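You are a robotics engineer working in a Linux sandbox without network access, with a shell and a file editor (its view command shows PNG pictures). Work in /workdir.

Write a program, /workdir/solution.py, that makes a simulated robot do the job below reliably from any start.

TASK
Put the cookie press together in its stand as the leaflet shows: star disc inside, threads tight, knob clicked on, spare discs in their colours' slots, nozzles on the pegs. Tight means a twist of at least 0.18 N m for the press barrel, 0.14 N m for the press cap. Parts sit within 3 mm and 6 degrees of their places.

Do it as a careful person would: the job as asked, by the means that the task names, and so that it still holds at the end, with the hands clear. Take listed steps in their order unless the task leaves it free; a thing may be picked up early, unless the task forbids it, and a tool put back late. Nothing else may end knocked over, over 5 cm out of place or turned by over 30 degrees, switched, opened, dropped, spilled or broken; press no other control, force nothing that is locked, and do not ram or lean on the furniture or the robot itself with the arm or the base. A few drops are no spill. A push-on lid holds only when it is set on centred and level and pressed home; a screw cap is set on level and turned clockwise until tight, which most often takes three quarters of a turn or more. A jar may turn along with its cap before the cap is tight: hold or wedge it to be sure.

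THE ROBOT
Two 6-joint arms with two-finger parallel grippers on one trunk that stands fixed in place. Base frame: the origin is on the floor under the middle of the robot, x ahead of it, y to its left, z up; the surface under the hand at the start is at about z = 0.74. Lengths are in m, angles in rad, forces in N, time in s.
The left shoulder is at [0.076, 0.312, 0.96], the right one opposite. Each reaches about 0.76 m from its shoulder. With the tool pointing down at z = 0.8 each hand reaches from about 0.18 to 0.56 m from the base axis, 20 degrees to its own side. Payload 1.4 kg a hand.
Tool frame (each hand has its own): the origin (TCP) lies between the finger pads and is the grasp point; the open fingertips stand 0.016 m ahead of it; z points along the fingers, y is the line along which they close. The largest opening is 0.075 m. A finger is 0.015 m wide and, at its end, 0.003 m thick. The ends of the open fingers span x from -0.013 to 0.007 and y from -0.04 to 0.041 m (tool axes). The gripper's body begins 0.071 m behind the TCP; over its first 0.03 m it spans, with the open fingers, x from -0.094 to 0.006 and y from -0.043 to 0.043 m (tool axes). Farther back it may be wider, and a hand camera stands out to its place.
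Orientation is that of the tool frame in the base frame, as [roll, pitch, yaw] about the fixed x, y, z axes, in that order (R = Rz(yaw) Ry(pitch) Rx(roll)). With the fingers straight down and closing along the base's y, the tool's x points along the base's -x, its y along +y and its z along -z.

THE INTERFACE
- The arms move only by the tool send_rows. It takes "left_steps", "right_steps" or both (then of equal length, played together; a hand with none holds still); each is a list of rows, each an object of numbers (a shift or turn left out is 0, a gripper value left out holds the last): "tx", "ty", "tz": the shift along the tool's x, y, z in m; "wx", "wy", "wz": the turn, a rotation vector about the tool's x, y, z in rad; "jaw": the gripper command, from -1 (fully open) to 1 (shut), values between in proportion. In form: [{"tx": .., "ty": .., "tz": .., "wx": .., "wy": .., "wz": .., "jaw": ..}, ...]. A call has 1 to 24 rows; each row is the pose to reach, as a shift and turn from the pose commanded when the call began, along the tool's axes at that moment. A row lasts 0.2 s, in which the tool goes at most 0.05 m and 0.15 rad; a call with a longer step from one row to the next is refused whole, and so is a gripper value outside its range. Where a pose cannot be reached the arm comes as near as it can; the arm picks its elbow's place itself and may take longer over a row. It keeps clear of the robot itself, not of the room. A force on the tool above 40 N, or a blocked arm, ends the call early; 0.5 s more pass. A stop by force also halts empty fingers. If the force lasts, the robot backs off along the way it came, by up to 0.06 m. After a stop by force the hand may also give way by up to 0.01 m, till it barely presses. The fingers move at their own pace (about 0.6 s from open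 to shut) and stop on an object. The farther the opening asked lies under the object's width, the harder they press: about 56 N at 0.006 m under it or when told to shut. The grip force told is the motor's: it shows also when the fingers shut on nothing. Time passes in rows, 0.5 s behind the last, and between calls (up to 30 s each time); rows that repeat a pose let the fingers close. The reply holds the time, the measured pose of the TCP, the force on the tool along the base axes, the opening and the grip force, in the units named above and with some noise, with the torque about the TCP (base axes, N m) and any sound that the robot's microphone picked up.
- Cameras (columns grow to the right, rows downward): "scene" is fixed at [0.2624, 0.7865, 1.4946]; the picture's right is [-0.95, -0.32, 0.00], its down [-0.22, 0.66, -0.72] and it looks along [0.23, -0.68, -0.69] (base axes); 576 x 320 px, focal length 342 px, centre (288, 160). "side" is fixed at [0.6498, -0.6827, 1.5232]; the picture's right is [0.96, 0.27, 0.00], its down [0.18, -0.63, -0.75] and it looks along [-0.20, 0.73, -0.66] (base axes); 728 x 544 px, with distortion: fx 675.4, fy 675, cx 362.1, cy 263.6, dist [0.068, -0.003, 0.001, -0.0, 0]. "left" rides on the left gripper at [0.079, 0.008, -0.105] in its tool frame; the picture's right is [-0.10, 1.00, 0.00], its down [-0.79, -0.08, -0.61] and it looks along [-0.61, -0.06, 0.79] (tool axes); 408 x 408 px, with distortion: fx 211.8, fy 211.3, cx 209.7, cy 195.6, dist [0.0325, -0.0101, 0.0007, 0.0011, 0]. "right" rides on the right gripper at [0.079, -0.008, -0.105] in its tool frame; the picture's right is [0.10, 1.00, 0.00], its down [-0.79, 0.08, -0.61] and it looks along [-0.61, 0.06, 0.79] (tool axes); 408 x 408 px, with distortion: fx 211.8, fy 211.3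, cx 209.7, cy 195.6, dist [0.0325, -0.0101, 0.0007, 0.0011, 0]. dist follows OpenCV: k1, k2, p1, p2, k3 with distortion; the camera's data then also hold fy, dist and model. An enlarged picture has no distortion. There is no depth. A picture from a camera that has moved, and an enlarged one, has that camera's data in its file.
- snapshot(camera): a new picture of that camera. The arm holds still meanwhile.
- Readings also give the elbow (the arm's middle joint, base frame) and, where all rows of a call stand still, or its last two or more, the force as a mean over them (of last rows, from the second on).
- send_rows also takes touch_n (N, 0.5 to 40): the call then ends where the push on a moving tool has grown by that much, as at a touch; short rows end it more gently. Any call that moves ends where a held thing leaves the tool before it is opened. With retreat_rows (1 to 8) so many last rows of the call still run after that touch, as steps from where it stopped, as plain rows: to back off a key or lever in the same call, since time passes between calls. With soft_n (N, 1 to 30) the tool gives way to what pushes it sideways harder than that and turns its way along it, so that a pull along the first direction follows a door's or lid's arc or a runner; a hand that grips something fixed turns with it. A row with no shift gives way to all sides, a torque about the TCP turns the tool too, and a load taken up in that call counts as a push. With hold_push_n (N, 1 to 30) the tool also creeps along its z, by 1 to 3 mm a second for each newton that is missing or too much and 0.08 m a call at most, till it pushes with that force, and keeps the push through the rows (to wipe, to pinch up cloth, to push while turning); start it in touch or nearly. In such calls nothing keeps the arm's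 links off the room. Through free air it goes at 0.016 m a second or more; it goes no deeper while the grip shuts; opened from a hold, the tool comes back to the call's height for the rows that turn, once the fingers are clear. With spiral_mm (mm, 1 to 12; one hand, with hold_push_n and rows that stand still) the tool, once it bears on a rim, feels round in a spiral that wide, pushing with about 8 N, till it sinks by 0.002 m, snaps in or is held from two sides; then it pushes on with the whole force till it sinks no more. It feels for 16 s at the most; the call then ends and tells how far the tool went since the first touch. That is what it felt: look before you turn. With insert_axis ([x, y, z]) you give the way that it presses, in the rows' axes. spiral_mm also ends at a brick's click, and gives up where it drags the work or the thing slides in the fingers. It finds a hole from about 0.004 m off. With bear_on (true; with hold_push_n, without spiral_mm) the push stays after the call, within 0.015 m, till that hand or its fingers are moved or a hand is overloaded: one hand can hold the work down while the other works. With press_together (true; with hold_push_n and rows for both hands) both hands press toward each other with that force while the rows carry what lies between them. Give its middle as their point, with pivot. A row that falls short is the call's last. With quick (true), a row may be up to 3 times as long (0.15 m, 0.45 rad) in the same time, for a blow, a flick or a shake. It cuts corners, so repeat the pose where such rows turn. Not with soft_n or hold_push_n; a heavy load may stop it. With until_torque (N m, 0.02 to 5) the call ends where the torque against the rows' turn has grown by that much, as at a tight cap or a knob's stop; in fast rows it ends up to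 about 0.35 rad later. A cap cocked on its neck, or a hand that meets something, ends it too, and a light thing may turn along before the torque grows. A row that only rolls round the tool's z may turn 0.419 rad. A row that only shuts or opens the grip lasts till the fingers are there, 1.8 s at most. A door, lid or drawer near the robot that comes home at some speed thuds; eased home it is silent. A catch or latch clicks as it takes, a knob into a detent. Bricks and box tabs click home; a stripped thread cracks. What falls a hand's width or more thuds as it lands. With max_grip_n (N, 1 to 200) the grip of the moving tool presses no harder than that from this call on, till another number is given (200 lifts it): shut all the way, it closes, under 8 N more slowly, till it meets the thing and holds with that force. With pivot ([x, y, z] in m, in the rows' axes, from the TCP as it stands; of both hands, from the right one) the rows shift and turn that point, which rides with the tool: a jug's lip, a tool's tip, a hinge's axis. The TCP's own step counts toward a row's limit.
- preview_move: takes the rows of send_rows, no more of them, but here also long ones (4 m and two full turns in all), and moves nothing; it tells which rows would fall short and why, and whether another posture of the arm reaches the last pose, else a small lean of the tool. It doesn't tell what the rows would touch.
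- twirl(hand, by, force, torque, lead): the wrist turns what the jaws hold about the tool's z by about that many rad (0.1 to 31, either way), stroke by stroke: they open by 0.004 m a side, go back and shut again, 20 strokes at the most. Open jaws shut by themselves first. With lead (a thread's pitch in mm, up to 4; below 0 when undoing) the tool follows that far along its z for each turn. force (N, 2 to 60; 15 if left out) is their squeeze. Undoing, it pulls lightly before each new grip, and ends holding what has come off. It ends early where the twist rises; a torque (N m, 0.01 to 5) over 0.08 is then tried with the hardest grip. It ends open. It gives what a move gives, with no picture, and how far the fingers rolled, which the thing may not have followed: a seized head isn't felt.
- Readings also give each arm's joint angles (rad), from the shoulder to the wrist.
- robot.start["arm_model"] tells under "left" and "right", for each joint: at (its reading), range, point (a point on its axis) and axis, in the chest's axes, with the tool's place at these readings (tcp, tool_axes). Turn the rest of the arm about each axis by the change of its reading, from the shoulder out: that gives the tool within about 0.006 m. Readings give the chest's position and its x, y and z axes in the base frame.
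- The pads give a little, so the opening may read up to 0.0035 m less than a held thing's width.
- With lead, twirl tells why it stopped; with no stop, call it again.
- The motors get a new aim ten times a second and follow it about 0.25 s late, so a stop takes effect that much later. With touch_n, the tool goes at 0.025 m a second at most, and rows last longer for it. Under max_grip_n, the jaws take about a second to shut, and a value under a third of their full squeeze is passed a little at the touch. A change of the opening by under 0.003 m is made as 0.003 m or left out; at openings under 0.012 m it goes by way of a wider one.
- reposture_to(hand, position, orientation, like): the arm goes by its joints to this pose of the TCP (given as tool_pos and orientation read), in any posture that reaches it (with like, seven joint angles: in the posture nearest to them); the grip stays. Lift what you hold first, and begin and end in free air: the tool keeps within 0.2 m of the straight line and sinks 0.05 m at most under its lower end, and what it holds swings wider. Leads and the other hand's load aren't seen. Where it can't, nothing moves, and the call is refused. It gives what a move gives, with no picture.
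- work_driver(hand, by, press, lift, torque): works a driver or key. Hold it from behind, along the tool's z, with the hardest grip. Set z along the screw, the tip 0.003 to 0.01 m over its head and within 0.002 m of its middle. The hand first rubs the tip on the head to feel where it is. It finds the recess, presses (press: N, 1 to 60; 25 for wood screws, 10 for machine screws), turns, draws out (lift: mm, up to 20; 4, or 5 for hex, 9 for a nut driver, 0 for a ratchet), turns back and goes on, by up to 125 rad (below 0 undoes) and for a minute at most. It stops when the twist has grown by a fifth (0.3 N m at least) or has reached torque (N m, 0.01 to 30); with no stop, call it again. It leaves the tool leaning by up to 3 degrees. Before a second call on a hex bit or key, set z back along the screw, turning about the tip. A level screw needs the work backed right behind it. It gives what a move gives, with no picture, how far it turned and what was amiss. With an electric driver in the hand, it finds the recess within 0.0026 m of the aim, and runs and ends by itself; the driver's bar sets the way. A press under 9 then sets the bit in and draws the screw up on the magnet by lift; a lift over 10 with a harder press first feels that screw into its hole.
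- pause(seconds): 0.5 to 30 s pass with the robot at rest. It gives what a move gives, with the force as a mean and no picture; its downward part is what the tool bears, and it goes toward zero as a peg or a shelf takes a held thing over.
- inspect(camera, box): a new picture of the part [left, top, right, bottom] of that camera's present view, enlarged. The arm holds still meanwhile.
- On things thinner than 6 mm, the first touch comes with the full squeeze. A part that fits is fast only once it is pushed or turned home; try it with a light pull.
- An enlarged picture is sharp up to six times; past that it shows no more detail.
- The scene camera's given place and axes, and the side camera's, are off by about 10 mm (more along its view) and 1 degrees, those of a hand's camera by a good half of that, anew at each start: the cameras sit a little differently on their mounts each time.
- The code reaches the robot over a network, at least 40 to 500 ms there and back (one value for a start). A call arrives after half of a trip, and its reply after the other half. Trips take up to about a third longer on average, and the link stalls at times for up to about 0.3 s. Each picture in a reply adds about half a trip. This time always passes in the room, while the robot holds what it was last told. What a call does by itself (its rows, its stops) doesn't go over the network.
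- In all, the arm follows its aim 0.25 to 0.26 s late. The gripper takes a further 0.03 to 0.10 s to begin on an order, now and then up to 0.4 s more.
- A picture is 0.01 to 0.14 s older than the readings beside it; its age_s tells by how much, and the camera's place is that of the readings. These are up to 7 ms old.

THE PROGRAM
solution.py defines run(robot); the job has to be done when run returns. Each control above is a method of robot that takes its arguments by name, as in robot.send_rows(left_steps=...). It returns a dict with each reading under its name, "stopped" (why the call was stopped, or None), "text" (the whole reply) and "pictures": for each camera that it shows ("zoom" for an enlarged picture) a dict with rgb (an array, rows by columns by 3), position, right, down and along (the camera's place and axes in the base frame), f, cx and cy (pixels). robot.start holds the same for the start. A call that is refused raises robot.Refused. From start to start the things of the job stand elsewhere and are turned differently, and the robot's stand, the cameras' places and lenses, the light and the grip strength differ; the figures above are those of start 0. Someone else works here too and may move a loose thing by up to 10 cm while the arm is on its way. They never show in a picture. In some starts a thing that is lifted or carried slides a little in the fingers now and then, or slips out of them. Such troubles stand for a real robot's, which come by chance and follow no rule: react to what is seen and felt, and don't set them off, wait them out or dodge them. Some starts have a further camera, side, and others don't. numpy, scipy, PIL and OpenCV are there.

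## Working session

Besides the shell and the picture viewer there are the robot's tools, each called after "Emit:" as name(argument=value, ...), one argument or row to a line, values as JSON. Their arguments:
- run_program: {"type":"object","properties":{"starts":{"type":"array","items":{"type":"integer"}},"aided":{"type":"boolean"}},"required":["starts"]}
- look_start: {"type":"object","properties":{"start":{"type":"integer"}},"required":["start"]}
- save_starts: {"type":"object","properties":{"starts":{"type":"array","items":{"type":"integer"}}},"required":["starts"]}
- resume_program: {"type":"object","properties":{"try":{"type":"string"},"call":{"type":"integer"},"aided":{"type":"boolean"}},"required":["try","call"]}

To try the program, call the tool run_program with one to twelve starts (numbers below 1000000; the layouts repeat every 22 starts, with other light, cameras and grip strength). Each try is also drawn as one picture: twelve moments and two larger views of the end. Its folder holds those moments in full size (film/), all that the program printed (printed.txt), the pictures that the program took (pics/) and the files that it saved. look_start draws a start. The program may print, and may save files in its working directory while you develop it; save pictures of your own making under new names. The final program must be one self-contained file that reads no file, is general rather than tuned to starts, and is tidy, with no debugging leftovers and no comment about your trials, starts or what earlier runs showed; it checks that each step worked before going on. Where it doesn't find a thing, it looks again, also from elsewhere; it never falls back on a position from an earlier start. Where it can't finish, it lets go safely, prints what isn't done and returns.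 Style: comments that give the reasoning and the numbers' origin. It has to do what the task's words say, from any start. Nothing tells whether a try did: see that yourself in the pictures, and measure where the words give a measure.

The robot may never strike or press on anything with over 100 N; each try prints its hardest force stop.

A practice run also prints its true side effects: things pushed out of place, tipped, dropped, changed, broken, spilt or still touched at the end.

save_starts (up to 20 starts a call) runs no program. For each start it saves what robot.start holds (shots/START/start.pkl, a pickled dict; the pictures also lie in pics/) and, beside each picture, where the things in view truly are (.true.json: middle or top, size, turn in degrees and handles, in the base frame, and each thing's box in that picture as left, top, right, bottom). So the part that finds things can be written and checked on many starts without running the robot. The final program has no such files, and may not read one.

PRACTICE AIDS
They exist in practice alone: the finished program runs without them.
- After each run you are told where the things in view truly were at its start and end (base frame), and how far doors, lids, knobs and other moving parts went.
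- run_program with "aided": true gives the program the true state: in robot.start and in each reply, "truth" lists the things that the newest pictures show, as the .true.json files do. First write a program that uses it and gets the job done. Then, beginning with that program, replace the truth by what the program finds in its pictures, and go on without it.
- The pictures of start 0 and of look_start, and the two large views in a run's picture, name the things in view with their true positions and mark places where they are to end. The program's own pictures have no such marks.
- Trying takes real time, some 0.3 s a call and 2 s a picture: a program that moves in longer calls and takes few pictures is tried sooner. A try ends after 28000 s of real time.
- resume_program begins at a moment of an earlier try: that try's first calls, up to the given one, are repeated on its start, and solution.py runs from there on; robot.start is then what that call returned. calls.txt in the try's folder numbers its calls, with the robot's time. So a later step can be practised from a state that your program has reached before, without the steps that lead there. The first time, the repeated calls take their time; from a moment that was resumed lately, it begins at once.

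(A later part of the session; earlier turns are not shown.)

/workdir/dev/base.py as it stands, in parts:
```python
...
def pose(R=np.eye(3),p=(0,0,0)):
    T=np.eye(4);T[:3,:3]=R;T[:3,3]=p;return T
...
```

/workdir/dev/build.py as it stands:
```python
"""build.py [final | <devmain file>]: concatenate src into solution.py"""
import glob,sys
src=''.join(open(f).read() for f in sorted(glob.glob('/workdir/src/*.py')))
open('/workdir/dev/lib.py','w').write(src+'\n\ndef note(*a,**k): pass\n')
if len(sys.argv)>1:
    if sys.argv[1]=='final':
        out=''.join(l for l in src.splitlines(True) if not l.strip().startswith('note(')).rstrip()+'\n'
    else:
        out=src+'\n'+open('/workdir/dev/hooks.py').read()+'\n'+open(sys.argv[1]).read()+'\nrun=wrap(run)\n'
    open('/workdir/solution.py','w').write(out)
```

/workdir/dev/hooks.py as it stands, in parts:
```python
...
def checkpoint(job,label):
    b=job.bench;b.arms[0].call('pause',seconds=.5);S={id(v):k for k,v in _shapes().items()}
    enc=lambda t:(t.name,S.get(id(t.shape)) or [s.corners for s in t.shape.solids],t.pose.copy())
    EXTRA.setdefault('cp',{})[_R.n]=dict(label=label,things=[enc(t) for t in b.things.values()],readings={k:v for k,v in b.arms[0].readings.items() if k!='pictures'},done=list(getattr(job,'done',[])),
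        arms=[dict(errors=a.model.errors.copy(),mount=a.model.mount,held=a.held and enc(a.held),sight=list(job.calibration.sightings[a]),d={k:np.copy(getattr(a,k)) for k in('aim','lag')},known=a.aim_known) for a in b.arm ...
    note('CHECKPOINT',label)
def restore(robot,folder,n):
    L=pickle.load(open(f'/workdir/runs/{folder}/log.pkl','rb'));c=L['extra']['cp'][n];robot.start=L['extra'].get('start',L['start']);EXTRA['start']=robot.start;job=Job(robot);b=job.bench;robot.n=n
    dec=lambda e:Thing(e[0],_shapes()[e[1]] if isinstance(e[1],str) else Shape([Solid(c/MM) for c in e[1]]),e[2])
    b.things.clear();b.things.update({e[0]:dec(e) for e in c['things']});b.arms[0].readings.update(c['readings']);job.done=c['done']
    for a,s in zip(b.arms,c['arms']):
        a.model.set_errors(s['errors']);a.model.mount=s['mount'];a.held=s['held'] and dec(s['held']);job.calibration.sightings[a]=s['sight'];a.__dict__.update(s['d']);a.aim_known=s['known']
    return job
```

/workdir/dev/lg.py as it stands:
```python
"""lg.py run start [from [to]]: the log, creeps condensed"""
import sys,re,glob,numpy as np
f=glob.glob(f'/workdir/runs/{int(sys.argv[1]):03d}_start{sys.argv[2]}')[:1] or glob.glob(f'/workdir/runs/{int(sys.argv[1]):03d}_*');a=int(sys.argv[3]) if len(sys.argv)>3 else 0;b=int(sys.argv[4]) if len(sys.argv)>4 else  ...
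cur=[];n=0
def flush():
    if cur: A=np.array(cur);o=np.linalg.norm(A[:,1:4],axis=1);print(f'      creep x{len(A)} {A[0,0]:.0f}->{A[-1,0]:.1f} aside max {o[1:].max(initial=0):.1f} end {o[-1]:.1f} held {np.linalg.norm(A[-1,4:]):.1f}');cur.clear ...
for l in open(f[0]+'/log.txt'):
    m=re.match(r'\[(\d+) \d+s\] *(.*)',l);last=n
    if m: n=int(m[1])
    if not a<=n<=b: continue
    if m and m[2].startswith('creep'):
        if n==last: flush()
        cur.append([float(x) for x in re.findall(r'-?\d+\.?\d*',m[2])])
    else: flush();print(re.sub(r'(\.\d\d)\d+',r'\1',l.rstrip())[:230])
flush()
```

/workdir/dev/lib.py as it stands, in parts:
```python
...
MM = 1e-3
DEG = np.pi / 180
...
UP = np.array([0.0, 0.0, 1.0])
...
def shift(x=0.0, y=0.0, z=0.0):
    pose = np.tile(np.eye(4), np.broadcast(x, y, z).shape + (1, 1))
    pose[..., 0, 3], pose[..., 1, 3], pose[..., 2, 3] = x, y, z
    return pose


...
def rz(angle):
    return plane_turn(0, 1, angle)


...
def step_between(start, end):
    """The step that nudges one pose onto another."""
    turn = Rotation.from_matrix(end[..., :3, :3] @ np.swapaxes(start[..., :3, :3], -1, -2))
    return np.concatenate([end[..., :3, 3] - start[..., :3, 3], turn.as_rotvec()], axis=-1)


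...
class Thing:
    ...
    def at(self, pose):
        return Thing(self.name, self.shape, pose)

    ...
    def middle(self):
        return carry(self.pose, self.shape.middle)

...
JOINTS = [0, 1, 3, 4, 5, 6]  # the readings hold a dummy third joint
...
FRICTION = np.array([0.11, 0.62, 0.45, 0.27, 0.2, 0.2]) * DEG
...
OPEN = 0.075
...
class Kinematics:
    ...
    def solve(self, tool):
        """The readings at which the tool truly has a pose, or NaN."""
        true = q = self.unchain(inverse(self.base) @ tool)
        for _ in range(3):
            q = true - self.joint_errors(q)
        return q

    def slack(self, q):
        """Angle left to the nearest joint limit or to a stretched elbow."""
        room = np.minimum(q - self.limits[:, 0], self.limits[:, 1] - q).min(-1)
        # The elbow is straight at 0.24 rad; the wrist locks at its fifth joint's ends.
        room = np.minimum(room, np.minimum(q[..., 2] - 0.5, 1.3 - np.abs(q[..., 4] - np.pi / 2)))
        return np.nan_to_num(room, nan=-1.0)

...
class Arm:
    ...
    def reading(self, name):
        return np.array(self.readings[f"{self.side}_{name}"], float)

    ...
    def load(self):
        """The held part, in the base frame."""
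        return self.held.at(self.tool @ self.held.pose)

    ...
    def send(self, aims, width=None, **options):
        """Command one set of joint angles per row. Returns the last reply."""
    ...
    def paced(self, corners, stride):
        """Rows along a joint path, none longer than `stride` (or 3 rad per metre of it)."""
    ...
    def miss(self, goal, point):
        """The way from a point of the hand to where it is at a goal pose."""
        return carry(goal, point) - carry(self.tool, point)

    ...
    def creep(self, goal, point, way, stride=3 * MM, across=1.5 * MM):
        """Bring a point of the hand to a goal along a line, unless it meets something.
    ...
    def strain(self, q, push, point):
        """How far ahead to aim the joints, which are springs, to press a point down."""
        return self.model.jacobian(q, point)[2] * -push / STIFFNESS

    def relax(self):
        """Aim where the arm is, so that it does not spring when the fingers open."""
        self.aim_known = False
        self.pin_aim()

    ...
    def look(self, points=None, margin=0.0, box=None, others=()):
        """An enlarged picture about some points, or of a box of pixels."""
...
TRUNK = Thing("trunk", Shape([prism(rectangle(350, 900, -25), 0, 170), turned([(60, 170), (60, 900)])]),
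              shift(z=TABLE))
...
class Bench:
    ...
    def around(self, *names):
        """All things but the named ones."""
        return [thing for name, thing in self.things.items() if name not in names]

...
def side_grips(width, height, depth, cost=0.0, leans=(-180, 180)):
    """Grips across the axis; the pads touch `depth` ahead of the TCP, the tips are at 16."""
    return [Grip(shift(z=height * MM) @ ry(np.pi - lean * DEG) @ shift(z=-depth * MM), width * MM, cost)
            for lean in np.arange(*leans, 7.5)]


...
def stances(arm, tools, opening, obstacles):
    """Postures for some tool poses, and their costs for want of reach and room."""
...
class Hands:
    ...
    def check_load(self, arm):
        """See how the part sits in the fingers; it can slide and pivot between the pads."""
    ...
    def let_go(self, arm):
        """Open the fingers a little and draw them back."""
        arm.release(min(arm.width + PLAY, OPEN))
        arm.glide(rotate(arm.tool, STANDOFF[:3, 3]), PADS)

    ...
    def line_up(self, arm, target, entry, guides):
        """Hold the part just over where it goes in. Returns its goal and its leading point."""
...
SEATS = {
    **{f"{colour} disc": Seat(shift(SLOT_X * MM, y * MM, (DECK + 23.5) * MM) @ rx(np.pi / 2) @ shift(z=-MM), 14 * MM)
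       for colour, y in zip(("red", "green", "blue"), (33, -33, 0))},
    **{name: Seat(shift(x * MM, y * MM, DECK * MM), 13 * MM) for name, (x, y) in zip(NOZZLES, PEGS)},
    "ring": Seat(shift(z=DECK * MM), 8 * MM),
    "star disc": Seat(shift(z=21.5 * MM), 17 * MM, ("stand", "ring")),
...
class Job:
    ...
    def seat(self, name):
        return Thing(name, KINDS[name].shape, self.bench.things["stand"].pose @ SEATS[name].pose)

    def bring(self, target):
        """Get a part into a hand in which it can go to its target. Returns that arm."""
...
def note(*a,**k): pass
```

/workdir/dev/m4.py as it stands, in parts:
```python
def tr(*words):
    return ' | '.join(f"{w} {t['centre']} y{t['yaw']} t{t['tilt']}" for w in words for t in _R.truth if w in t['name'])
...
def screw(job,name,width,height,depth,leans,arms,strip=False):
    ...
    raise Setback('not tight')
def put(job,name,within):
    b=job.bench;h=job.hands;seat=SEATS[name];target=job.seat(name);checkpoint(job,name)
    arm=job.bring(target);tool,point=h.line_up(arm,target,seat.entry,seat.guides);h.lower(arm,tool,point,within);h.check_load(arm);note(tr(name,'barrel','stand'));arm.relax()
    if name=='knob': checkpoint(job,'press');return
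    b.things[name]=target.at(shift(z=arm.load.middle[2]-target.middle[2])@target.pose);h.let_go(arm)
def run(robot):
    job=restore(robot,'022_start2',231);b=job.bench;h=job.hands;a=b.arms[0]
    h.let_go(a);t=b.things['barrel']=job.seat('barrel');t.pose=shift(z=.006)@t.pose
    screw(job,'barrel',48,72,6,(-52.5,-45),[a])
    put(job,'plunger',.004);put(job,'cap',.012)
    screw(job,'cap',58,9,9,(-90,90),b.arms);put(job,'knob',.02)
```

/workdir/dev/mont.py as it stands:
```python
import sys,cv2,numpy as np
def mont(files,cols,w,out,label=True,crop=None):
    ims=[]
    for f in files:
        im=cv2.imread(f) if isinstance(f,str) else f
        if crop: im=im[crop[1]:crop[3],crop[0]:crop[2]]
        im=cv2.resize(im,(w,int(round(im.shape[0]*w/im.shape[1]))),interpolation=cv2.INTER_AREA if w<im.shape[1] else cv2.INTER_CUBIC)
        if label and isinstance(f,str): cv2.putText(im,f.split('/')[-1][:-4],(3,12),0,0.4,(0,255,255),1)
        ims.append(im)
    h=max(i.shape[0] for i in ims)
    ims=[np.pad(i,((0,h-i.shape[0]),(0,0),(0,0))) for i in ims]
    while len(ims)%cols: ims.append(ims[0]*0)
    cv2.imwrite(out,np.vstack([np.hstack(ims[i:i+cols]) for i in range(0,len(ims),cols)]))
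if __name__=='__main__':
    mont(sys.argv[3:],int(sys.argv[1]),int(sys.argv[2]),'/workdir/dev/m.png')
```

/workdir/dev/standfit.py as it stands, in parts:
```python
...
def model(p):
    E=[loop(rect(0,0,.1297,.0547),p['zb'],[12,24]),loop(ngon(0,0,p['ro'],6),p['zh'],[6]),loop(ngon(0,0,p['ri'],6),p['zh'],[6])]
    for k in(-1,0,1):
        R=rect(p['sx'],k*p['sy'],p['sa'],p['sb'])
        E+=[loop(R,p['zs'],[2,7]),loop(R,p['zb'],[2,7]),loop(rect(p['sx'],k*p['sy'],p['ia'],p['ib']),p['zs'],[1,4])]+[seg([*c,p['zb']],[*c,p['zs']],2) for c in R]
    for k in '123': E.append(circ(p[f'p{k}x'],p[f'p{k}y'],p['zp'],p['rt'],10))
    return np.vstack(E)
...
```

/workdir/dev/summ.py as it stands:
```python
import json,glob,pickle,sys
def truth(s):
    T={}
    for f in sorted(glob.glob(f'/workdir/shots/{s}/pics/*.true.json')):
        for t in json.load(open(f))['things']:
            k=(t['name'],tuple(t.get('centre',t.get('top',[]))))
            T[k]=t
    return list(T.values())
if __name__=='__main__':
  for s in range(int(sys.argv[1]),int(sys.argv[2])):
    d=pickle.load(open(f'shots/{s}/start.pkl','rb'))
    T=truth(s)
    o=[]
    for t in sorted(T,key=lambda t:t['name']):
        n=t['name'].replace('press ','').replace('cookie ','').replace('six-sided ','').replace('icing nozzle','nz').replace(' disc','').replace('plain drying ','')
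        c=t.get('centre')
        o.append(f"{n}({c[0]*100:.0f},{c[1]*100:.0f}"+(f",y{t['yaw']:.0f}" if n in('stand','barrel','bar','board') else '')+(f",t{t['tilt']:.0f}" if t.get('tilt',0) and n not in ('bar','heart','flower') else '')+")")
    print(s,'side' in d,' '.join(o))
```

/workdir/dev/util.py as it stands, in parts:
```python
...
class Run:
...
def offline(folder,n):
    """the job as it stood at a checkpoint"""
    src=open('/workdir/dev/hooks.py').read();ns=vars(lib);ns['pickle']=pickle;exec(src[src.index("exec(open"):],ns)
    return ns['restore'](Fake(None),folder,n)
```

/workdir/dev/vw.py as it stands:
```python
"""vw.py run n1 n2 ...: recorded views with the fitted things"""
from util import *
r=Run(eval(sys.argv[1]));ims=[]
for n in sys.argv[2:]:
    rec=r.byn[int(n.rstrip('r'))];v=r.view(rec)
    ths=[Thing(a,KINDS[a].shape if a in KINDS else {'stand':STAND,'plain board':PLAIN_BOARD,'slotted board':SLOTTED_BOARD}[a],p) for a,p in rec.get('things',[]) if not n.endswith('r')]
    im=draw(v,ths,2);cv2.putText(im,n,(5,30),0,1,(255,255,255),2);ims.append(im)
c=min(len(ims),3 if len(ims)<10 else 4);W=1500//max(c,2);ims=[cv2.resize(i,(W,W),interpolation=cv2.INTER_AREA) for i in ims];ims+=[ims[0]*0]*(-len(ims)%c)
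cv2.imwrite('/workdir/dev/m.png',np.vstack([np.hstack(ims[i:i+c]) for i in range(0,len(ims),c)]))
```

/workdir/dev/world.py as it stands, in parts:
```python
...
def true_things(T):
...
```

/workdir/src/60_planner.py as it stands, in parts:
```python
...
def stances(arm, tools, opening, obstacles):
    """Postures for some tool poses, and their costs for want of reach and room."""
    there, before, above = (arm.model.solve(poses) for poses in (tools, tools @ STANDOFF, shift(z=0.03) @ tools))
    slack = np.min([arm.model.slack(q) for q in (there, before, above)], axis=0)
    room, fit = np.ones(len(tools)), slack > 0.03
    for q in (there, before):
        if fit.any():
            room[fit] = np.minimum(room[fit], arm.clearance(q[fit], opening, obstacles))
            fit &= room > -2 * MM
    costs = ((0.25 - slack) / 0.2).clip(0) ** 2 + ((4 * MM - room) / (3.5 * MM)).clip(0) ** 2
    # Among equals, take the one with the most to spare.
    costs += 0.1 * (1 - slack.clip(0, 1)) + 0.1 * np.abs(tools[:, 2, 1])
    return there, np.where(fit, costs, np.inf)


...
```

```bash
cd /workdir/dev; cat > t19.py <<'E'
from util import *
job=offline('022_start2',231);b=job.bench
for s in range(22):
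    W=lib.true_things(truth(s));b.things={'stand':W['stand']}
    for n in list(SEATS)[:11]: b.things[n]=job.seat(n)
    t=b.things['cap'];out=[]
    for a in b.arms:
        o=[]
        for g,l in zip(side_grips(58,9,9,0,(-60,90))[::2],range(-60,90,15)):
            q,c=stances(a,t.pose@rz(np.arange(0,360,10)*DEG)@g.tool,OPEN,[*b.around(),TRUNK]);ok=''.join('1' if x<.6 else '0' for x in c)*2
            o.append(min(36,max(map(len,ok.split('0')))))
        out.append(' '.join(f'{x:2d}' for x in o))
    print(s,t.middle[:2],' | '.join(out))
E
python3 t19.py
```

```text
0 [0.466 0.108]  3  3  4  5 24 22 19 17 16 10 |  1  1  1  0  0  0  7 11 13 11
1 [0.589 0.056]  0  1  0  0  0  0  5 11 13 11 |  0  0  0  0  0  0  0  6 10 11
2 [0.438 0.05 ]  2  3  4  5 11 22 19 18 16 10 |  2  3  3  3  1  9 15 16 15 11
3 [0.501 0.12 ]  2  3  4  3  5 20 18 17 16 10 |  0  0  0  0  0  0  0  9 12 11
4 [0.456 0.11 ]  3  4  4  6 23 21 20 18 16 10 |  0  1  1  0  0  0  8 12 13 11
5 [ 0.48  -0.015]  1  2  2  1  0  0 14 15 15 10 |  2  3  3  3  2 13 16 16 16 10
6 [0.57  0.171]  1  2  2  2  0  0 14 15 15 11 |  0  0  0  0  0  0  0  0  5  9
7 [0.519 0.092]  2  2  2  2  2 14 16 16 16 10 |  0  1  0  0  0  0  0  9 12 11
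8 [0.547 0.058]  1  2  2  1  0  0 11 14 15 11 |  0  0  0  0  0  0  0  9 12 11
9 [0.461 0.074]  2  3  4  4  9 22 19 17 16 10 |  1  2  2  1  0  0 12 14 14 10
10 [ 0.485 -0.029]  1  2  2  1  0  0 13 15 15 11 |  1  3  3  3  2 15 17 16 15 11
11 [0.497 0.075]  2  3  3  3  4 18 17 17 15 11 |  0  1  1  0  0  0  7 12 13 11
12 [0.48  0.038]  2  2  3  3  3 18 17 16 16 10 |  1  2  2  2  0  0 12 14 14 10
13 [0.56  0.117]  0  2  2  1  0  0 13 15 15 11 |  0  0  0  0  0  0  0  3  9 11
14 [0.474 0.184]  3  4  5  5 23 22 20 18 16 10 |  0  0  0  0  0  0  0  6 11 11
15 [0.45  0.068]  2  4  4  4 10 22 19 18 16 10 |  1  2  2  2  0  0 13 15 15 11
16 [0.531 0.03 ]  1  2  1  1  0  0 12 14 14 11 |  1  1  1  0  0  0  7 12 13 11
17 [0.519 0.067]  2  3  3  2  0  8 16 16 16 10 |  1  1  0  0  0  0  3 11 13 11
18 [0.534 0.159]  2  3  3  3  2 17 17 17 15 11 |  0  0  0  0  0  0  0  0  9 11
19 [0.448 0.069]  2  4  5  5 24 22 20 18 16 10 |  1  2  2  2  0  0 13 15 15 11
20 [0.492 0.057]  2  3  3  3  3 17 17 17 15 11 |  0  1  1  0  0  0  9 13 13 11
21 [ 0.473 -0.043]  1  2  2  1  0  0 13 15 15 11 |  2  4  4  3  4 19 18 17 16 10
```

```bash
cd /workdir; sed -i 's/(-52.5,-45),\[a\])/(45,50),[a])/' dev/m4.py; python3 dev/build.py dev/m4.py
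```

```text
(no output)
```

Emit:
resume_program(
  try="022_start2",
  call=231,
  aided=true,
)

```text
start 2: the program ran to its end; ended at 531 s after 200 calls; force stops 0; side effects: press plunger is still touched; picture: runs/025_start2/film.png
truly, at the start (base frame, m): cookie press stand middle [0.438, 0.05, 0.756], turned 15.0 degrees; six-sided press ring middle [0.473, 0.301, 0.76], turned 95.0 degrees; star disc middle [0.451, -0.26, 0.761], turned 102.0 degrees; heart disc middle [0.501, -0.264, 0.773], turned 82.0 degrees; flower disc middle [0.58, -0.275, 0.773], turned 82.0 degrees; bar disc middle [0.541, -0.269, 0.773], turned 82.0 degrees; press plunger middle [0.624, -0.146, 0.806], turned 73.0 degrees; icing nozzle middle [0.48, 0.369, 0.771], turned -22.0 degrees; icing nozzle middle [0.58, 0.34, 0.771], turned 65.0 degrees; icing nozzle middle [0.525, 0.404, 0.771], turned 83.0 degrees; press barrel middle [0.622, 0.409, 0.774], turned 163.0 degrees; press cap middle [0.583, 0.272, 0.758], turned -86.0 degrees; press knob middle [0.614, -0.302, 0.763], turned 90.0 degrees; plain drying board middle [0.537, 0.352, 0.745], turned -97.0 degrees; striped tea towel middle [0.57, -0.43, 0.763], its own corners [[0.57, -0.462, 0.741], [0.68, -0.37, 0.749], [0.567, -0.375, 0.779], [0.414, -0.519, 0.741]], 21% lying open; slotted drying board middle [0.528, -0.212, 0.752], turned -98.0 degrees
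truly, at the end (base frame, m): cookie press stand middle [0.438, 0.05, 0.756], turned 15.0 degrees; six-sided press ring middle [0.439, 0.05, 0.769], turned 74.0 degrees; star disc middle [0.439, 0.05, 0.763], turned 54.0 degrees; heart disc middle [0.501, -0.264, 0.774], turned 82.0 degrees; flower disc middle [0.58, -0.275, 0.774], turned 82.0 degrees; bar disc middle [0.527, 0.04, 0.781], turned 14.0 degrees; press plunger middle [0.439, 0.051, 0.901], turned 106.0 degrees; icing nozzle middle [0.48, 0.369, 0.771], turned -22.0 degrees; icing nozzle middle [0.58, 0.34, 0.771], turned 66.0 degrees; icing nozzle middle [0.525, 0.404, 0.771], turned 83.0 degrees; press barrel middle [0.44, 0.051, 0.806], turned 156.0 degrees; press cap middle [0.583, 0.272, 0.758], turned -86.0 degrees; press knob middle [0.614, -0.302, 0.763], turned 90.0 degrees; slotted drying board middle [0.528, -0.212, 0.752], turned -98.0 degrees; cookie press leaflet middle [0.779, 0.064, 0.873], turned -92.0 degrees; plain drying board middle [0.537, 0.352, 0.745], turned -97.0 degrees
    ~^^^^
  File "solution.py", line 1621, in run
    put(job,'plunger',.004);put(job,'cap',.012)
    ~~~^^^^^^^^^^^^^^^^^^^^
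  File "solution.py", line 1614, in put
    arm=job.bring(target);tool,point=h.line_up(arm,target,seat.entry,seat.guides);h.lower(arm,tool,point,within);h.check_load(arm);note(tr(name,'barrel','stand'));arm.relax()
                                                                                  ~~~~~~~^^^^^^^^^^^^^^^^^^^^^^^
  File "solution.py", line 1464, in lower
    raise Setback(f"the {arm.held.name} does not go in")
<run_path>.Setback: the plunger does not go in
```

```bash
cd /workdir; python3 dev/lg.py 25 2
```

```text
[233 298s] sweep 0.82 L48/45 (np.int64(-350), 120)
[236 305s] spot barrel 0.87 157 [ 1.1 1.9 0.8 -0.2 0.2 -0. ]
      creep x8 39->-0.7 aside max 1.9 end 1.3 held 0.0
[261 330s] tq [0.5 1.1 0.4 0.5 0.5 1. 0.8 0.9 1.2 1.2 0.6 1.1 0.6 0.8 0.7] off [3.5 3.7 4.2 4.3 4.5 4.6 4.8 5.8 5.8 5.6 5.7 5.9 5.7 5.7 5.9]
[261 330s] barrel [0.43, 0.05, 0.81] y42.0 t1 | ring [0.43, 0.05, 0.76] y71.0 t1 | stand [0.43, 0.05, 0.75] y15.0 t0
[264 336s] spot barrel 0.83 148 [-1.9 -2.7 -1.1 0.2 -0.1 -0. ]
      creep x2 -3->-1.8 aside max 1.1 end 1.1 held 0.0
[283 356s] tq [0.5 0.6 0.8 0.8 0.7 1. 0.8 0.8 0.8 0.6 0.8 1.1 1.1 0.8 0.6] off [1.8 2.3 2. 1.6 1.7 1.6 1.6 1.2 1.7 1.3 1.6 2.1 2.1 2.1 2.2]
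[283 356s] barrel [0.43, 0.05, 0.81] y-78.0 t0 | ring [0.43, 0.05, 0.76] y71.0 t0 | stand [0.43, 0.05, 0.75] y15.0 t0
[286 361s] spot barrel 0.81 149 [-0.1 0.1 -1.3 -0.1 0.2 -0. ]
      creep x1 -0->-0.2 aside max 0.0 end 1.0 held 0.0
[304 380s] tq [0.7 0.4 0.9 0.4 0.6 0.8 0.8 1.1 0.7 0.8 1. 0.6 0.4 0.8 0.8] off [1.6 1. 1.7 0.5 1. 0.6 0.6 0.7 1.1 1.3 1.1 1.5 1.9 1.9 1.6]
[304 380s] barrel [0.43, 0.05, 0.80] y162.0 t0 | ring [0.43, 0.05, 0.76] y71.0 t0 | stand [0.43, 0.05, 0.75] y15.0 t0
[307 386s] spot barrel 0.81 150 [-0.1 0.2 -0.9 0.2 -0.2 -0. ]
      creep x1 -0->-0.4 aside max 0.0 end 0.7 held 0.0
[325 405s] tq [1. 0.6 1. 0.9 0.9 0.9 1. 0.9 1.2 1.4 0.5 0.6 0.4 0.6 0.8] off [1.2 1.4 0.7 1.1 0.8 0.8 0.6 0.5 0.5 0.6 1. 1. 1. 1.4 1.5]
[325 405s] barrel [0.43, 0.05, 0.80] y42.0 t0 | ring [0.43, 0.05, 0.76] y71.0 t0 | stand [0.43, 0.05, 0.75] y15.0 t0
[328 411s] spot barrel 0.83 150 [ 0.1 0.2 -0.9 0.1 -0.1 0. ]
      creep x1 -0->-0.2 aside max 0.0 end 1.3 held 0.1
[346 430s] tq [0.6 0.5 0.9 0.9 0.9 0.7 1. 0.9 0.9 0.8 0.4 0.7 0.8 1. 0.4] off [3.3 2.9 2.7 2.4 2.3 2.2 2.1 1.5 1.7 1.5 2.2 2.1 2. 1.9 2. ]
[346 430s] barrel [0.43, 0.05, 0.80] y-78.0 t0 | ring [0.43, 0.05, 0.76] y71.0 t0 | stand [0.43, 0.05, 0.75] y15.0 t0
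[349 436s] spot barrel 0.79 150 [-0.2 -0.1 -1.1 -0.1 0.1 -0. ]
      creep x1 0->0.5 aside max 0.0 end 0.9 held 0.0
[367 454s] tq [0.6 0.7 1. 1.1 1. 0.9 0.6 0.7 0.5 0.6 1. 1.2 1. 1.1 0.8] off [1.3 1.8 1.2 1.5 1.1 1. 0.6 0.3 0.4 0.4 0.7 0.4 0.8 0.7 1. ]
[367 454s] barrel [0.43, 0.05, 0.80] y161.0 t0 | ring [0.43, 0.05, 0.76] y71.0 t0 | stand [0.43, 0.05, 0.75] y15.0 t0
[370 460s] spot barrel 0.81 150 [ 0.3 0.2 -1.1 0.2 -0.1 0. ]
      creep x2 0->0.6 aside max 0.7 end 0.7 held 0.0
[377 467s] tq [3.1 2.5 5.7] off [1.5 3. 4.1]
[377 467s] barrel [0.43, 0.05, 0.80] y154.0 t1 | ring [0.43, 0.05, 0.76] y71.0 t1 | stand [0.43, 0.05, 0.75] y15.0 t0
[379 470s] CHECKPOINT tight barrel
[382 474s] CHECKPOINT plunger
[382 474s] plan plunger 0.04 R9/68 (0.42,0.05,t0)
[385 482s] spot plunger 0.82 117 [ 3.3 1.7 -0.6 0.1 -0.4 0. ]
      creep x5 18->0.0 aside max 3.0 end 0.0 held 0.0
[390 486s] spot plunger 0.84 109 [ 0.2 -0.3 -0.3 0. -0.1 0. ]
      creep x8 26->0.2 aside max 2.0 end 1.0 held 0.0
[399 494s] gripped 0.00 0.00 34.3
[401 496s] spot plunger 0.80 102 [ 1.1 0.2 0.3 0.4 -0.4 0. ]
[401 496s] plan plunger 0.02 (0.42,0.05,t0)
[403 500s] spot plunger 0.86 102 [-0.7 0.1 0.3 0.2 0.2 -0. ]
[404 500s] spot stand 0.0 0 [0. 0. 0. 0. 0. 0.]
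[405 500s] spot barrel 0.0 0 [0. 0. 0. 0. 0. 0.]
[405 500s] askew [ 4.2 4.6 -95.3 0.6 -1.1 0.2]
      creep x6 7->-0.5 aside max 2.2 end 0.8 held 0.0
      creep x18 94->84.6 aside max 4.4 end 4.3 held 8.7
[427 519s] lowered [ 3.3 2.7 78.6] [-2.4 -1.5 1.4]
[428 524s] wiggled [ 4.2 3.6 78.6] [-1.3 -0.2 1.9]
      creep x2 85->84.6 aside max 5.9 end 5.9 held 7.5
[429 525s] lowered [ 3.3 4.9 78.6] [-2.5 -2.1 2.2]
[430 530s] wiggled [ 5.1 6.3 78.8] [0.1 0. 1.6]
      creep x2 85->85.0 aside max 8.1 end 8.1 held 8.0
[431 531s] lowered [ 5.8 5.6 79. ] [-0.5 -0.3 3.3]
[431 531s] Traceback (most recent call last):
  File "solution.py", line 1557, in g
    try: f(_R)
         ~^^^^
  File "solution.py", line 1621, in run
    put(job,'plunger',.00);put(job,'cap',.01)
    ~~~^^^^^^^^^^^^^^^^^^^^
  File "solution.py", line 1614, in put
    arm=job.bring(target);tool,point=h.line_up(arm,target,seat.entry,seat.guides);h.lower(arm,tool,point,within);h.check_load(arm);note(tr(name,'barrel','stand'));arm.relax()
                                                                                  ~~~~~~~^^^^^^^^^^^^^^^^^^^^^^^
  File "solution.py", line 1464, in lower
    raise Setback(f"the {arm.held.name} does not go in")
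<run_path>.Setback: the plunger does not go in

[431 531s] real 340 in calls 335
```

```bash
cd /workdir/dev; sed -i "s/re.sub(r'(\\\\.\\\\d\\\\d)\\\\d+'/re.sub(r'(\\\\.\\\\d\\\\d\\\\d)\\\\d+'/" lg.py; grep -n "re.sub" lg.py; python3 - <<'E'
from util import *
r=Run(25)
for n,name,k,o in r.log:
    if 364<=n<=381 and name!='inspect': print(n,name,np.array(o['left_joint angles'])[JOINTS]/DEG,o['left_torque'],o['left_wrist_force'],o['left_gripper_width'],o['left_gripper_force'])
E
python3 vw.py 25 370 385 403
```

```text
14:    else: flush();print(re.sub(r'(\.\d\d\d)\d+',r'\1',l.rstrip())[:230])Traceback (most recent call last):
  File "<stdin>", line 2, in <module>
  File "/workdir/dev/util.py", line 30, in __init__
    s.readings=dict(s.start);s.arms={h:Arm(Fake(s.start),h,s.readings) for h in('left','right')};s.byn={v['n']:v for v in s.views}
                                       ~~~^^^^^^^^^^^^^^^^^^^^^^^^^^^^
  File "/workdir/dev/lib.py", line 776, in __init__
    self.picture = robot.start["pictures"][side]
                   ~~~~~~~~~~~~~~~~~~~~~~~^^^^^^
KeyError: 'left'
Traceback (most recent call last):
  File "/workdir/dev/vw.py", line 3, in <module>
    r=Run(eval(sys.argv[1]));ims=[]
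  File "/workdir/dev/util.py", line 30, in __init__
    s.readings=dict(s.start);s.arms={h:Arm(Fake(s.start),h,s.readings) for h in('left','right')};s.byn={v['n']:v for v in s.views}
                                       ~~~^^^^^^^^^^^^^^^^^^^^^^^^^^^^
  File "/workdir/dev/lib.py", line 776, in __init__
    self.picture = robot.start["pictures"][side]
                   ~~~~~~~~~~~~~~~~~~~~~~~^^^^^^
KeyError: 'left'
```

View /workdir/dev/m.png

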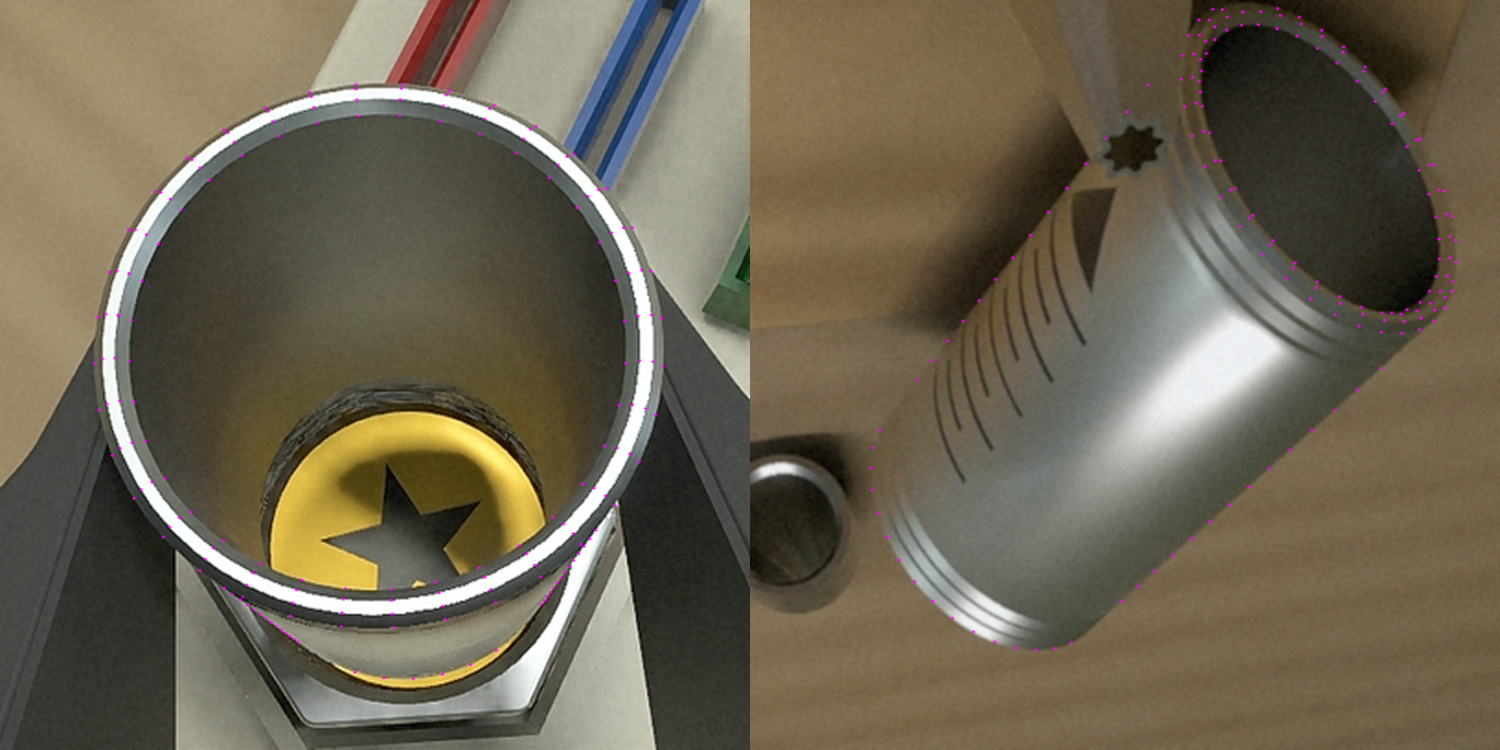

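```bash
cd /workdir/dev; sed -i "s/        s.readings=dict(s.start);s.arms/        s.start=(s.extra or {}).get('start',s.start);s.readings=dict(s.start);s.arms/" util.py; python3 - <<'E'
from util import *
r=Run(25)
for n,name,k,o in r.log:
    if 364<=n<=381 and name!='inspect': print(n,name,np.array(o['left_joint angles'])[JOINTS]/DEG,o['left_torque'],o['left_wrist_force'],o['left_gripper_width'],o['left_gripper_force'])
E
python3 vw.py 25 370 385 403; grep creep ../runs/025_start2/log.txt | tail -23 | head -12
```

```text
364 send_rows [ 25.783  26.7   111.498   7.219  55.691 -46.811] [-0.09, 0.01, 0.1] [-3.0, -0.6, 1.3] 0.0466 29.4
365 send_rows [ 24.809  29.393 106.112  15.814  51.509 -56.723] [-0.02, 0.01, 0.11] [-4.0, 0.3, 0.6] 0.0466 29.6
366 send_rows [ 24.122  33.174  99.007  26.7    48.186 -67.895] [-0.06, -0.04, 0.08] [-4.4, 0.9, 0.8] 0.0466 29.6
368 send_rows [ 24.122  33.403  99.007  27.101  48.472 -67.781] [-0.04, -0.03, -0.06] [-0.8, -0.5, 0.6] 0.0746 0.0
369 send_rows [ 46.295  32.601  99.523  26.528 132.411  61.02 ] [-0.02, 0.02, -0.06] [-1.9, 3.8, 0.2] 0.0746 0.0
371 send_rows [ 46.41   33.002  99.179  26.585 132.296  61.077] [-0.02, -0.01, 0.01] [-1.9, 2.5, -0.3] 0.0746 0.0
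372 send_rows [ 46.295  33.002  99.179  26.528 132.296  61.02 ] [-0.01, 0.05, 0.0] [-0.7, 0.7, 1.2] 0.0472 30.2
373 send_rows [ 46.295  33.002  99.179  26.528 132.296  61.02 ] [0.01, 0.05, 0.0] [-0.7, 0.9, 0.4] 0.0472 29.4
374 send_rows [ 45.607  29.507 105.883  16.387 129.718  51.394] [0.09, 0.08, 0.31] [1.5, -3.0, 2.0] 0.0472 29.9
375 send_rows [ 44.404  26.814 111.498   6.704 125.707  40.909] [0.16, 0.01, 0.25] [0.6, -1.5, 0.0] 0.0465 27.0
376 send_rows [ 43.201  24.981 115.279   0.172 121.181  33.805] [0.09, 0.05, 0.57] [2.5, -3.2, 0.5] 0.0468 27.5
378 reposture_to [ 43.086  24.981 115.279   0.172 121.582  33.976] [0.04, 0.1, 0.2] [0.0, 0.0, 0.4] 0.0466 27.5
379 pause [ 43.086  24.981 115.279   0.172 121.582  33.976] [0.09, 0.07, 0.14] [0.0, -0.4, 0.7] 0.0466 27.2
380 send_rows [ 43.086  24.981 115.279   0.172 121.582  33.919] [-0.02, -0.03, 0.03] [-0.2, -0.7, 0.1] 0.0746 0.1
381 send_rows [ 46.41   18.621 117.399   6.016 123.129  36.383] [-0.07, 0.0, -0.02] [1.9, -1.8, -1.1] 0.0746 0.1
[410 505s]   creep -0.5 [0.6 0.5 0. ] [0. 0. 0.]
[410 505s]   creep 93.5 [0.6 0.5 0. ] [0. 0. 0.]
[411 505s]   creep 90.3 [1.3 0.6 0. ] [0. 0. 0.]
[412 506s]   creep 88.5 [-0.2 -0.1 0. ] [0.3 0.2 0.3]
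[413 507s]   creep 87.7 [-0.7 -1.1 0. ] [0.2 0.1 0.2]
[414 508s]   creep 86.3 [-1. -1.9 0. ] [0. 0. 0.]
[415 509s]   creep 86.0 [-2.3 -1.8 0. ] [0. 0. 0.]
[416 510s]   creep 86.1 [-1.1 -2.5 0. ] [0. 0. 0.]
[417 510s]   creep 86.3 [-2.3 -1.2 0. ] [0. 0. 0.]
[418 511s]   creep 86.0 [-2.1 -1.5 0. ] [0. 0. 0.]
[419 512s]   creep 85.9 [-2.2 -1.6 0. ] [0. 0. 0.]
[420 513s]   creep 86.0 [-1.9 -1.5 0. ] [0. 0. 0.]
```

View /workdir/dev/m.png

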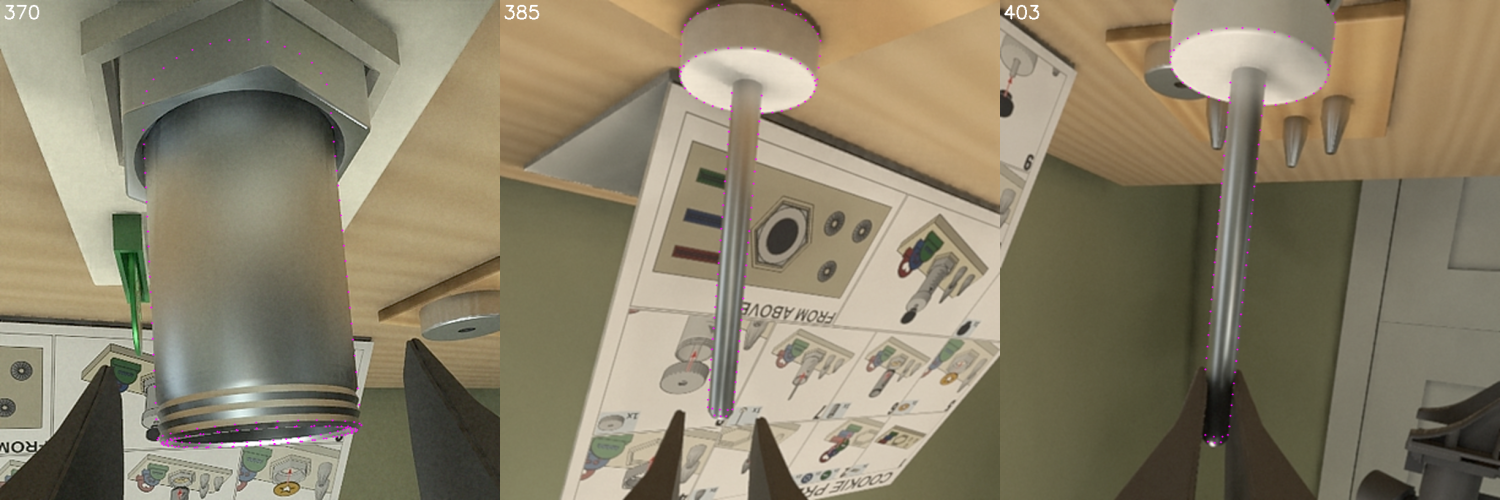

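```bash
cd /workdir; python3 - <<'E'
p='src/60_planner.py';s=open(p).read()
s=s.replace('''    # Among equals, take the one with the most to spare.
    costs += 0.1 * (1 - slack.clip(0, 1)) + 0.1 * np.abs(tools[:, 2, 1])
''','''    # Among equals, take the one with the most to spare. An upright hand sees and presses best.
    costs += 0.1 * (1 - slack.clip(0, 1)) + 0.1 * np.abs(tools[:, 2, 1]) + 0.4 * (1 + tools[:, 2, 2])
''');open(p,'w').write(s)
p='dev/m4.py';s=open(p).read()
s=s[:s.index('def put(')]+'''def press(a,tool,point,most,name,rise=1.5):
    push=0;tool=shift(*-a.miss(tool,point)[:2])@tool;left=-a.miss(tool,point)[2]
    for _ in range(60):
        q,q2=(a.model.solve(shift(z=left-d)@tool) for d in (0,.003))
        r=a.send(a.paced(np.array([a.aim,q2+((q2-q)/(.05*DEG)).clip(-1,1)*FRICTION+a.strain(q2,push,point)]),.01))
        gained,left=left+a.miss(tool,point)[2],-a.miss(tool,point)[2]
        a.look(box=(0,0,400,400));note('push',push,'at',-a.miss(tool,point)/MM,step_between(tool,a.tool)[3:]/DEG,'F',a.reading('wrist_force'),tr(name,'barrel'))
        if gained<.001 or name=='knob': push+=rise
        elif gained>.006: push=max(0,push-1)
        if push>most or 'click' in r['text'] or left<.002 and name!='knob': break
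    a.send(a.paced(np.array([a.aim,a.q]),.01))
def put(job,name,within):
    b=job.bench;h=job.hands;seat=SEATS[name];target=job.seat(name);checkpoint(job,name)
    arm=job.bring(target);tool,point=h.line_up(arm,target,seat.entry,seat.guides)
    left=arm.creep(shift(z=-6*MM)@tool,point,-UP,3*MM,2*MM)-6*MM;note('left',left);h.check_load(arm);note(tr(name,'barrel','stand'));checkpoint(job,'stalled')
    if left>within: press(arm,tool,point,30 if name=='knob' else 12,name,3 if name=='knob' else 1.5)
    h.check_load(arm);note(tr(name,'barrel','stand'));arm.relax()
    b.things[name]=target.at(shift(z=arm.load.middle[2]-target.middle[2])@target.pose);h.let_go(arm)
def run(robot):
    job=restore(robot,'025_start2',382);b=job.bench
    put(job,'plunger',.004);put(job,'cap',.012)
    screw(job,'cap',58,9,9,(-90,90),b.arms);put(job,'knob',-.02)
'''
open(p,'w').write(s)
E
python3 dev/build.py dev/m4.py
```

```text
(no output)
```

Emit:
resume_program(
  try="025_start2",
  call=382,
  aided=true,
)

```text
start 2: the program ran to its end; ended at 570 s after 100 calls; force stops 0; side effects: press cap is still touched; picture: runs/026_start2/film.png
truly, at the start (base frame, m): cookie press stand middle [0.438, 0.05, 0.756], turned 15.0 degrees; six-sided press ring middle [0.473, 0.301, 0.76], turned 95.0 degrees; star disc middle [0.451, -0.26, 0.761], turned 102.0 degrees; heart disc middle [0.501, -0.264, 0.773], turned 82.0 degrees; flower disc middle [0.58, -0.275, 0.773], turned 82.0 degrees; bar disc middle [0.541, -0.269, 0.773], turned 82.0 degrees; press plunger middle [0.624, -0.146, 0.806], turned 73.0 degrees; icing nozzle middle [0.48, 0.369, 0.771], turned -22.0 degrees; icing nozzle middle [0.58, 0.34, 0.771], turned 65.0 degrees; icing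 nozzle middle [0.525, 0.404, 0.771], turned 83.0 degrees; press barrel middle [0.622, 0.409, 0.774], turned 163.0 degrees; press cap middle [0.583, 0.272, 0.758], turned -86.0 degrees; press knob middle [0.614, -0.302, 0.763], turned 90.0 degrees; plain drying board middle [0.537, 0.352, 0.745], turned -97.0 degrees; striped tea towel middle [0.57, -0.43, 0.763], its own corners [[0.57, -0.462, 0.741], [0.68, -0.37, 0.749], [0.567, -0.375, 0.779], [0.414, -0.519, 0.741]], 21% lying open; slotted drying board middle [0.528, -0.212, 0.752], turned -98.0 degrees
truly, at the end (base frame, m): cookie press stand middle [0.438, 0.05, 0.756], turned 15.0 degrees; six-sided press ring middle [0.438, 0.05, 0.768], turned 72.0 degrees; star disc middle [0.438, 0.05, 0.762], turned 53.0 degrees; heart disc middle [0.501, -0.264, 0.774], turned 82.0 degrees; flower disc middle [0.58, -0.275, 0.774], turned 82.0 degrees; bar disc middle [0.527, 0.04, 0.781], turned 14.0 degrees; press plunger middle [0.436, 0.048, 0.9], turned 106.0 degrees; icing nozzle middle [0.48, 0.369, 0.771], turned -22.0 degrees; icing nozzle middle [0.58, 0.34, 0.771], turned 66.0 degrees; icing nozzle middle [0.525, 0.404, 0.771], turned 83.0 degrees; press barrel middle [0.438, 0.05, 0.805], turned 155.0 degrees; press cap middle [0.587, 0.272, 0.787], turned -86.0 degrees; press knob middle [0.614, -0.302, 0.763], turned 90.0 degrees; plain drying board middle [0.537, 0.352, 0.745], turned -97.0 degrees; cookie press leaflet middle [0.779, 0.064, 0.873], turned -92.0 degrees; striped tea towel middle [0.57, -0.43, 0.763], its own corners [[0.57, -0.462, 0.741], [0.68, -0.37, 0.749], [0.567, -0.375, 0.779], [0.414, -0.519, 0.741]], 21% lying open
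^^^^^^^^^^^^^^^^^^^^^
  File "solution.py", line 1441, in line_up
    self.bench.go(arm, arm.model.solve(shift(z=entry + 0.018) @ goal.pose @ inverse(arm.held.pose)))
    ~~~~~~~~~~~~~^^^^^^^^^^^^^^^^^^^^^^^^^^^^^^^^^^^^^^^^^^^^^^^^^^^^^^^^^^^^^^^^^^^^^^^^^^^^^^^^^^^
  File "solution.py", line 1076, in go
    arm.follow(self.route(arm, goal, max(arm.width, width or 0)), 0.045, width)
               ~~~~~~~~~~^^^^^^^^^^^^^^^^^^^^^^^^^^^^^^^^^^^^^^^
  File "solution.py", line 1071, in route
    raise Setback(f"no free way for the {arm.side} arm")
<run_path>.Setback: no free way for the left arm
```

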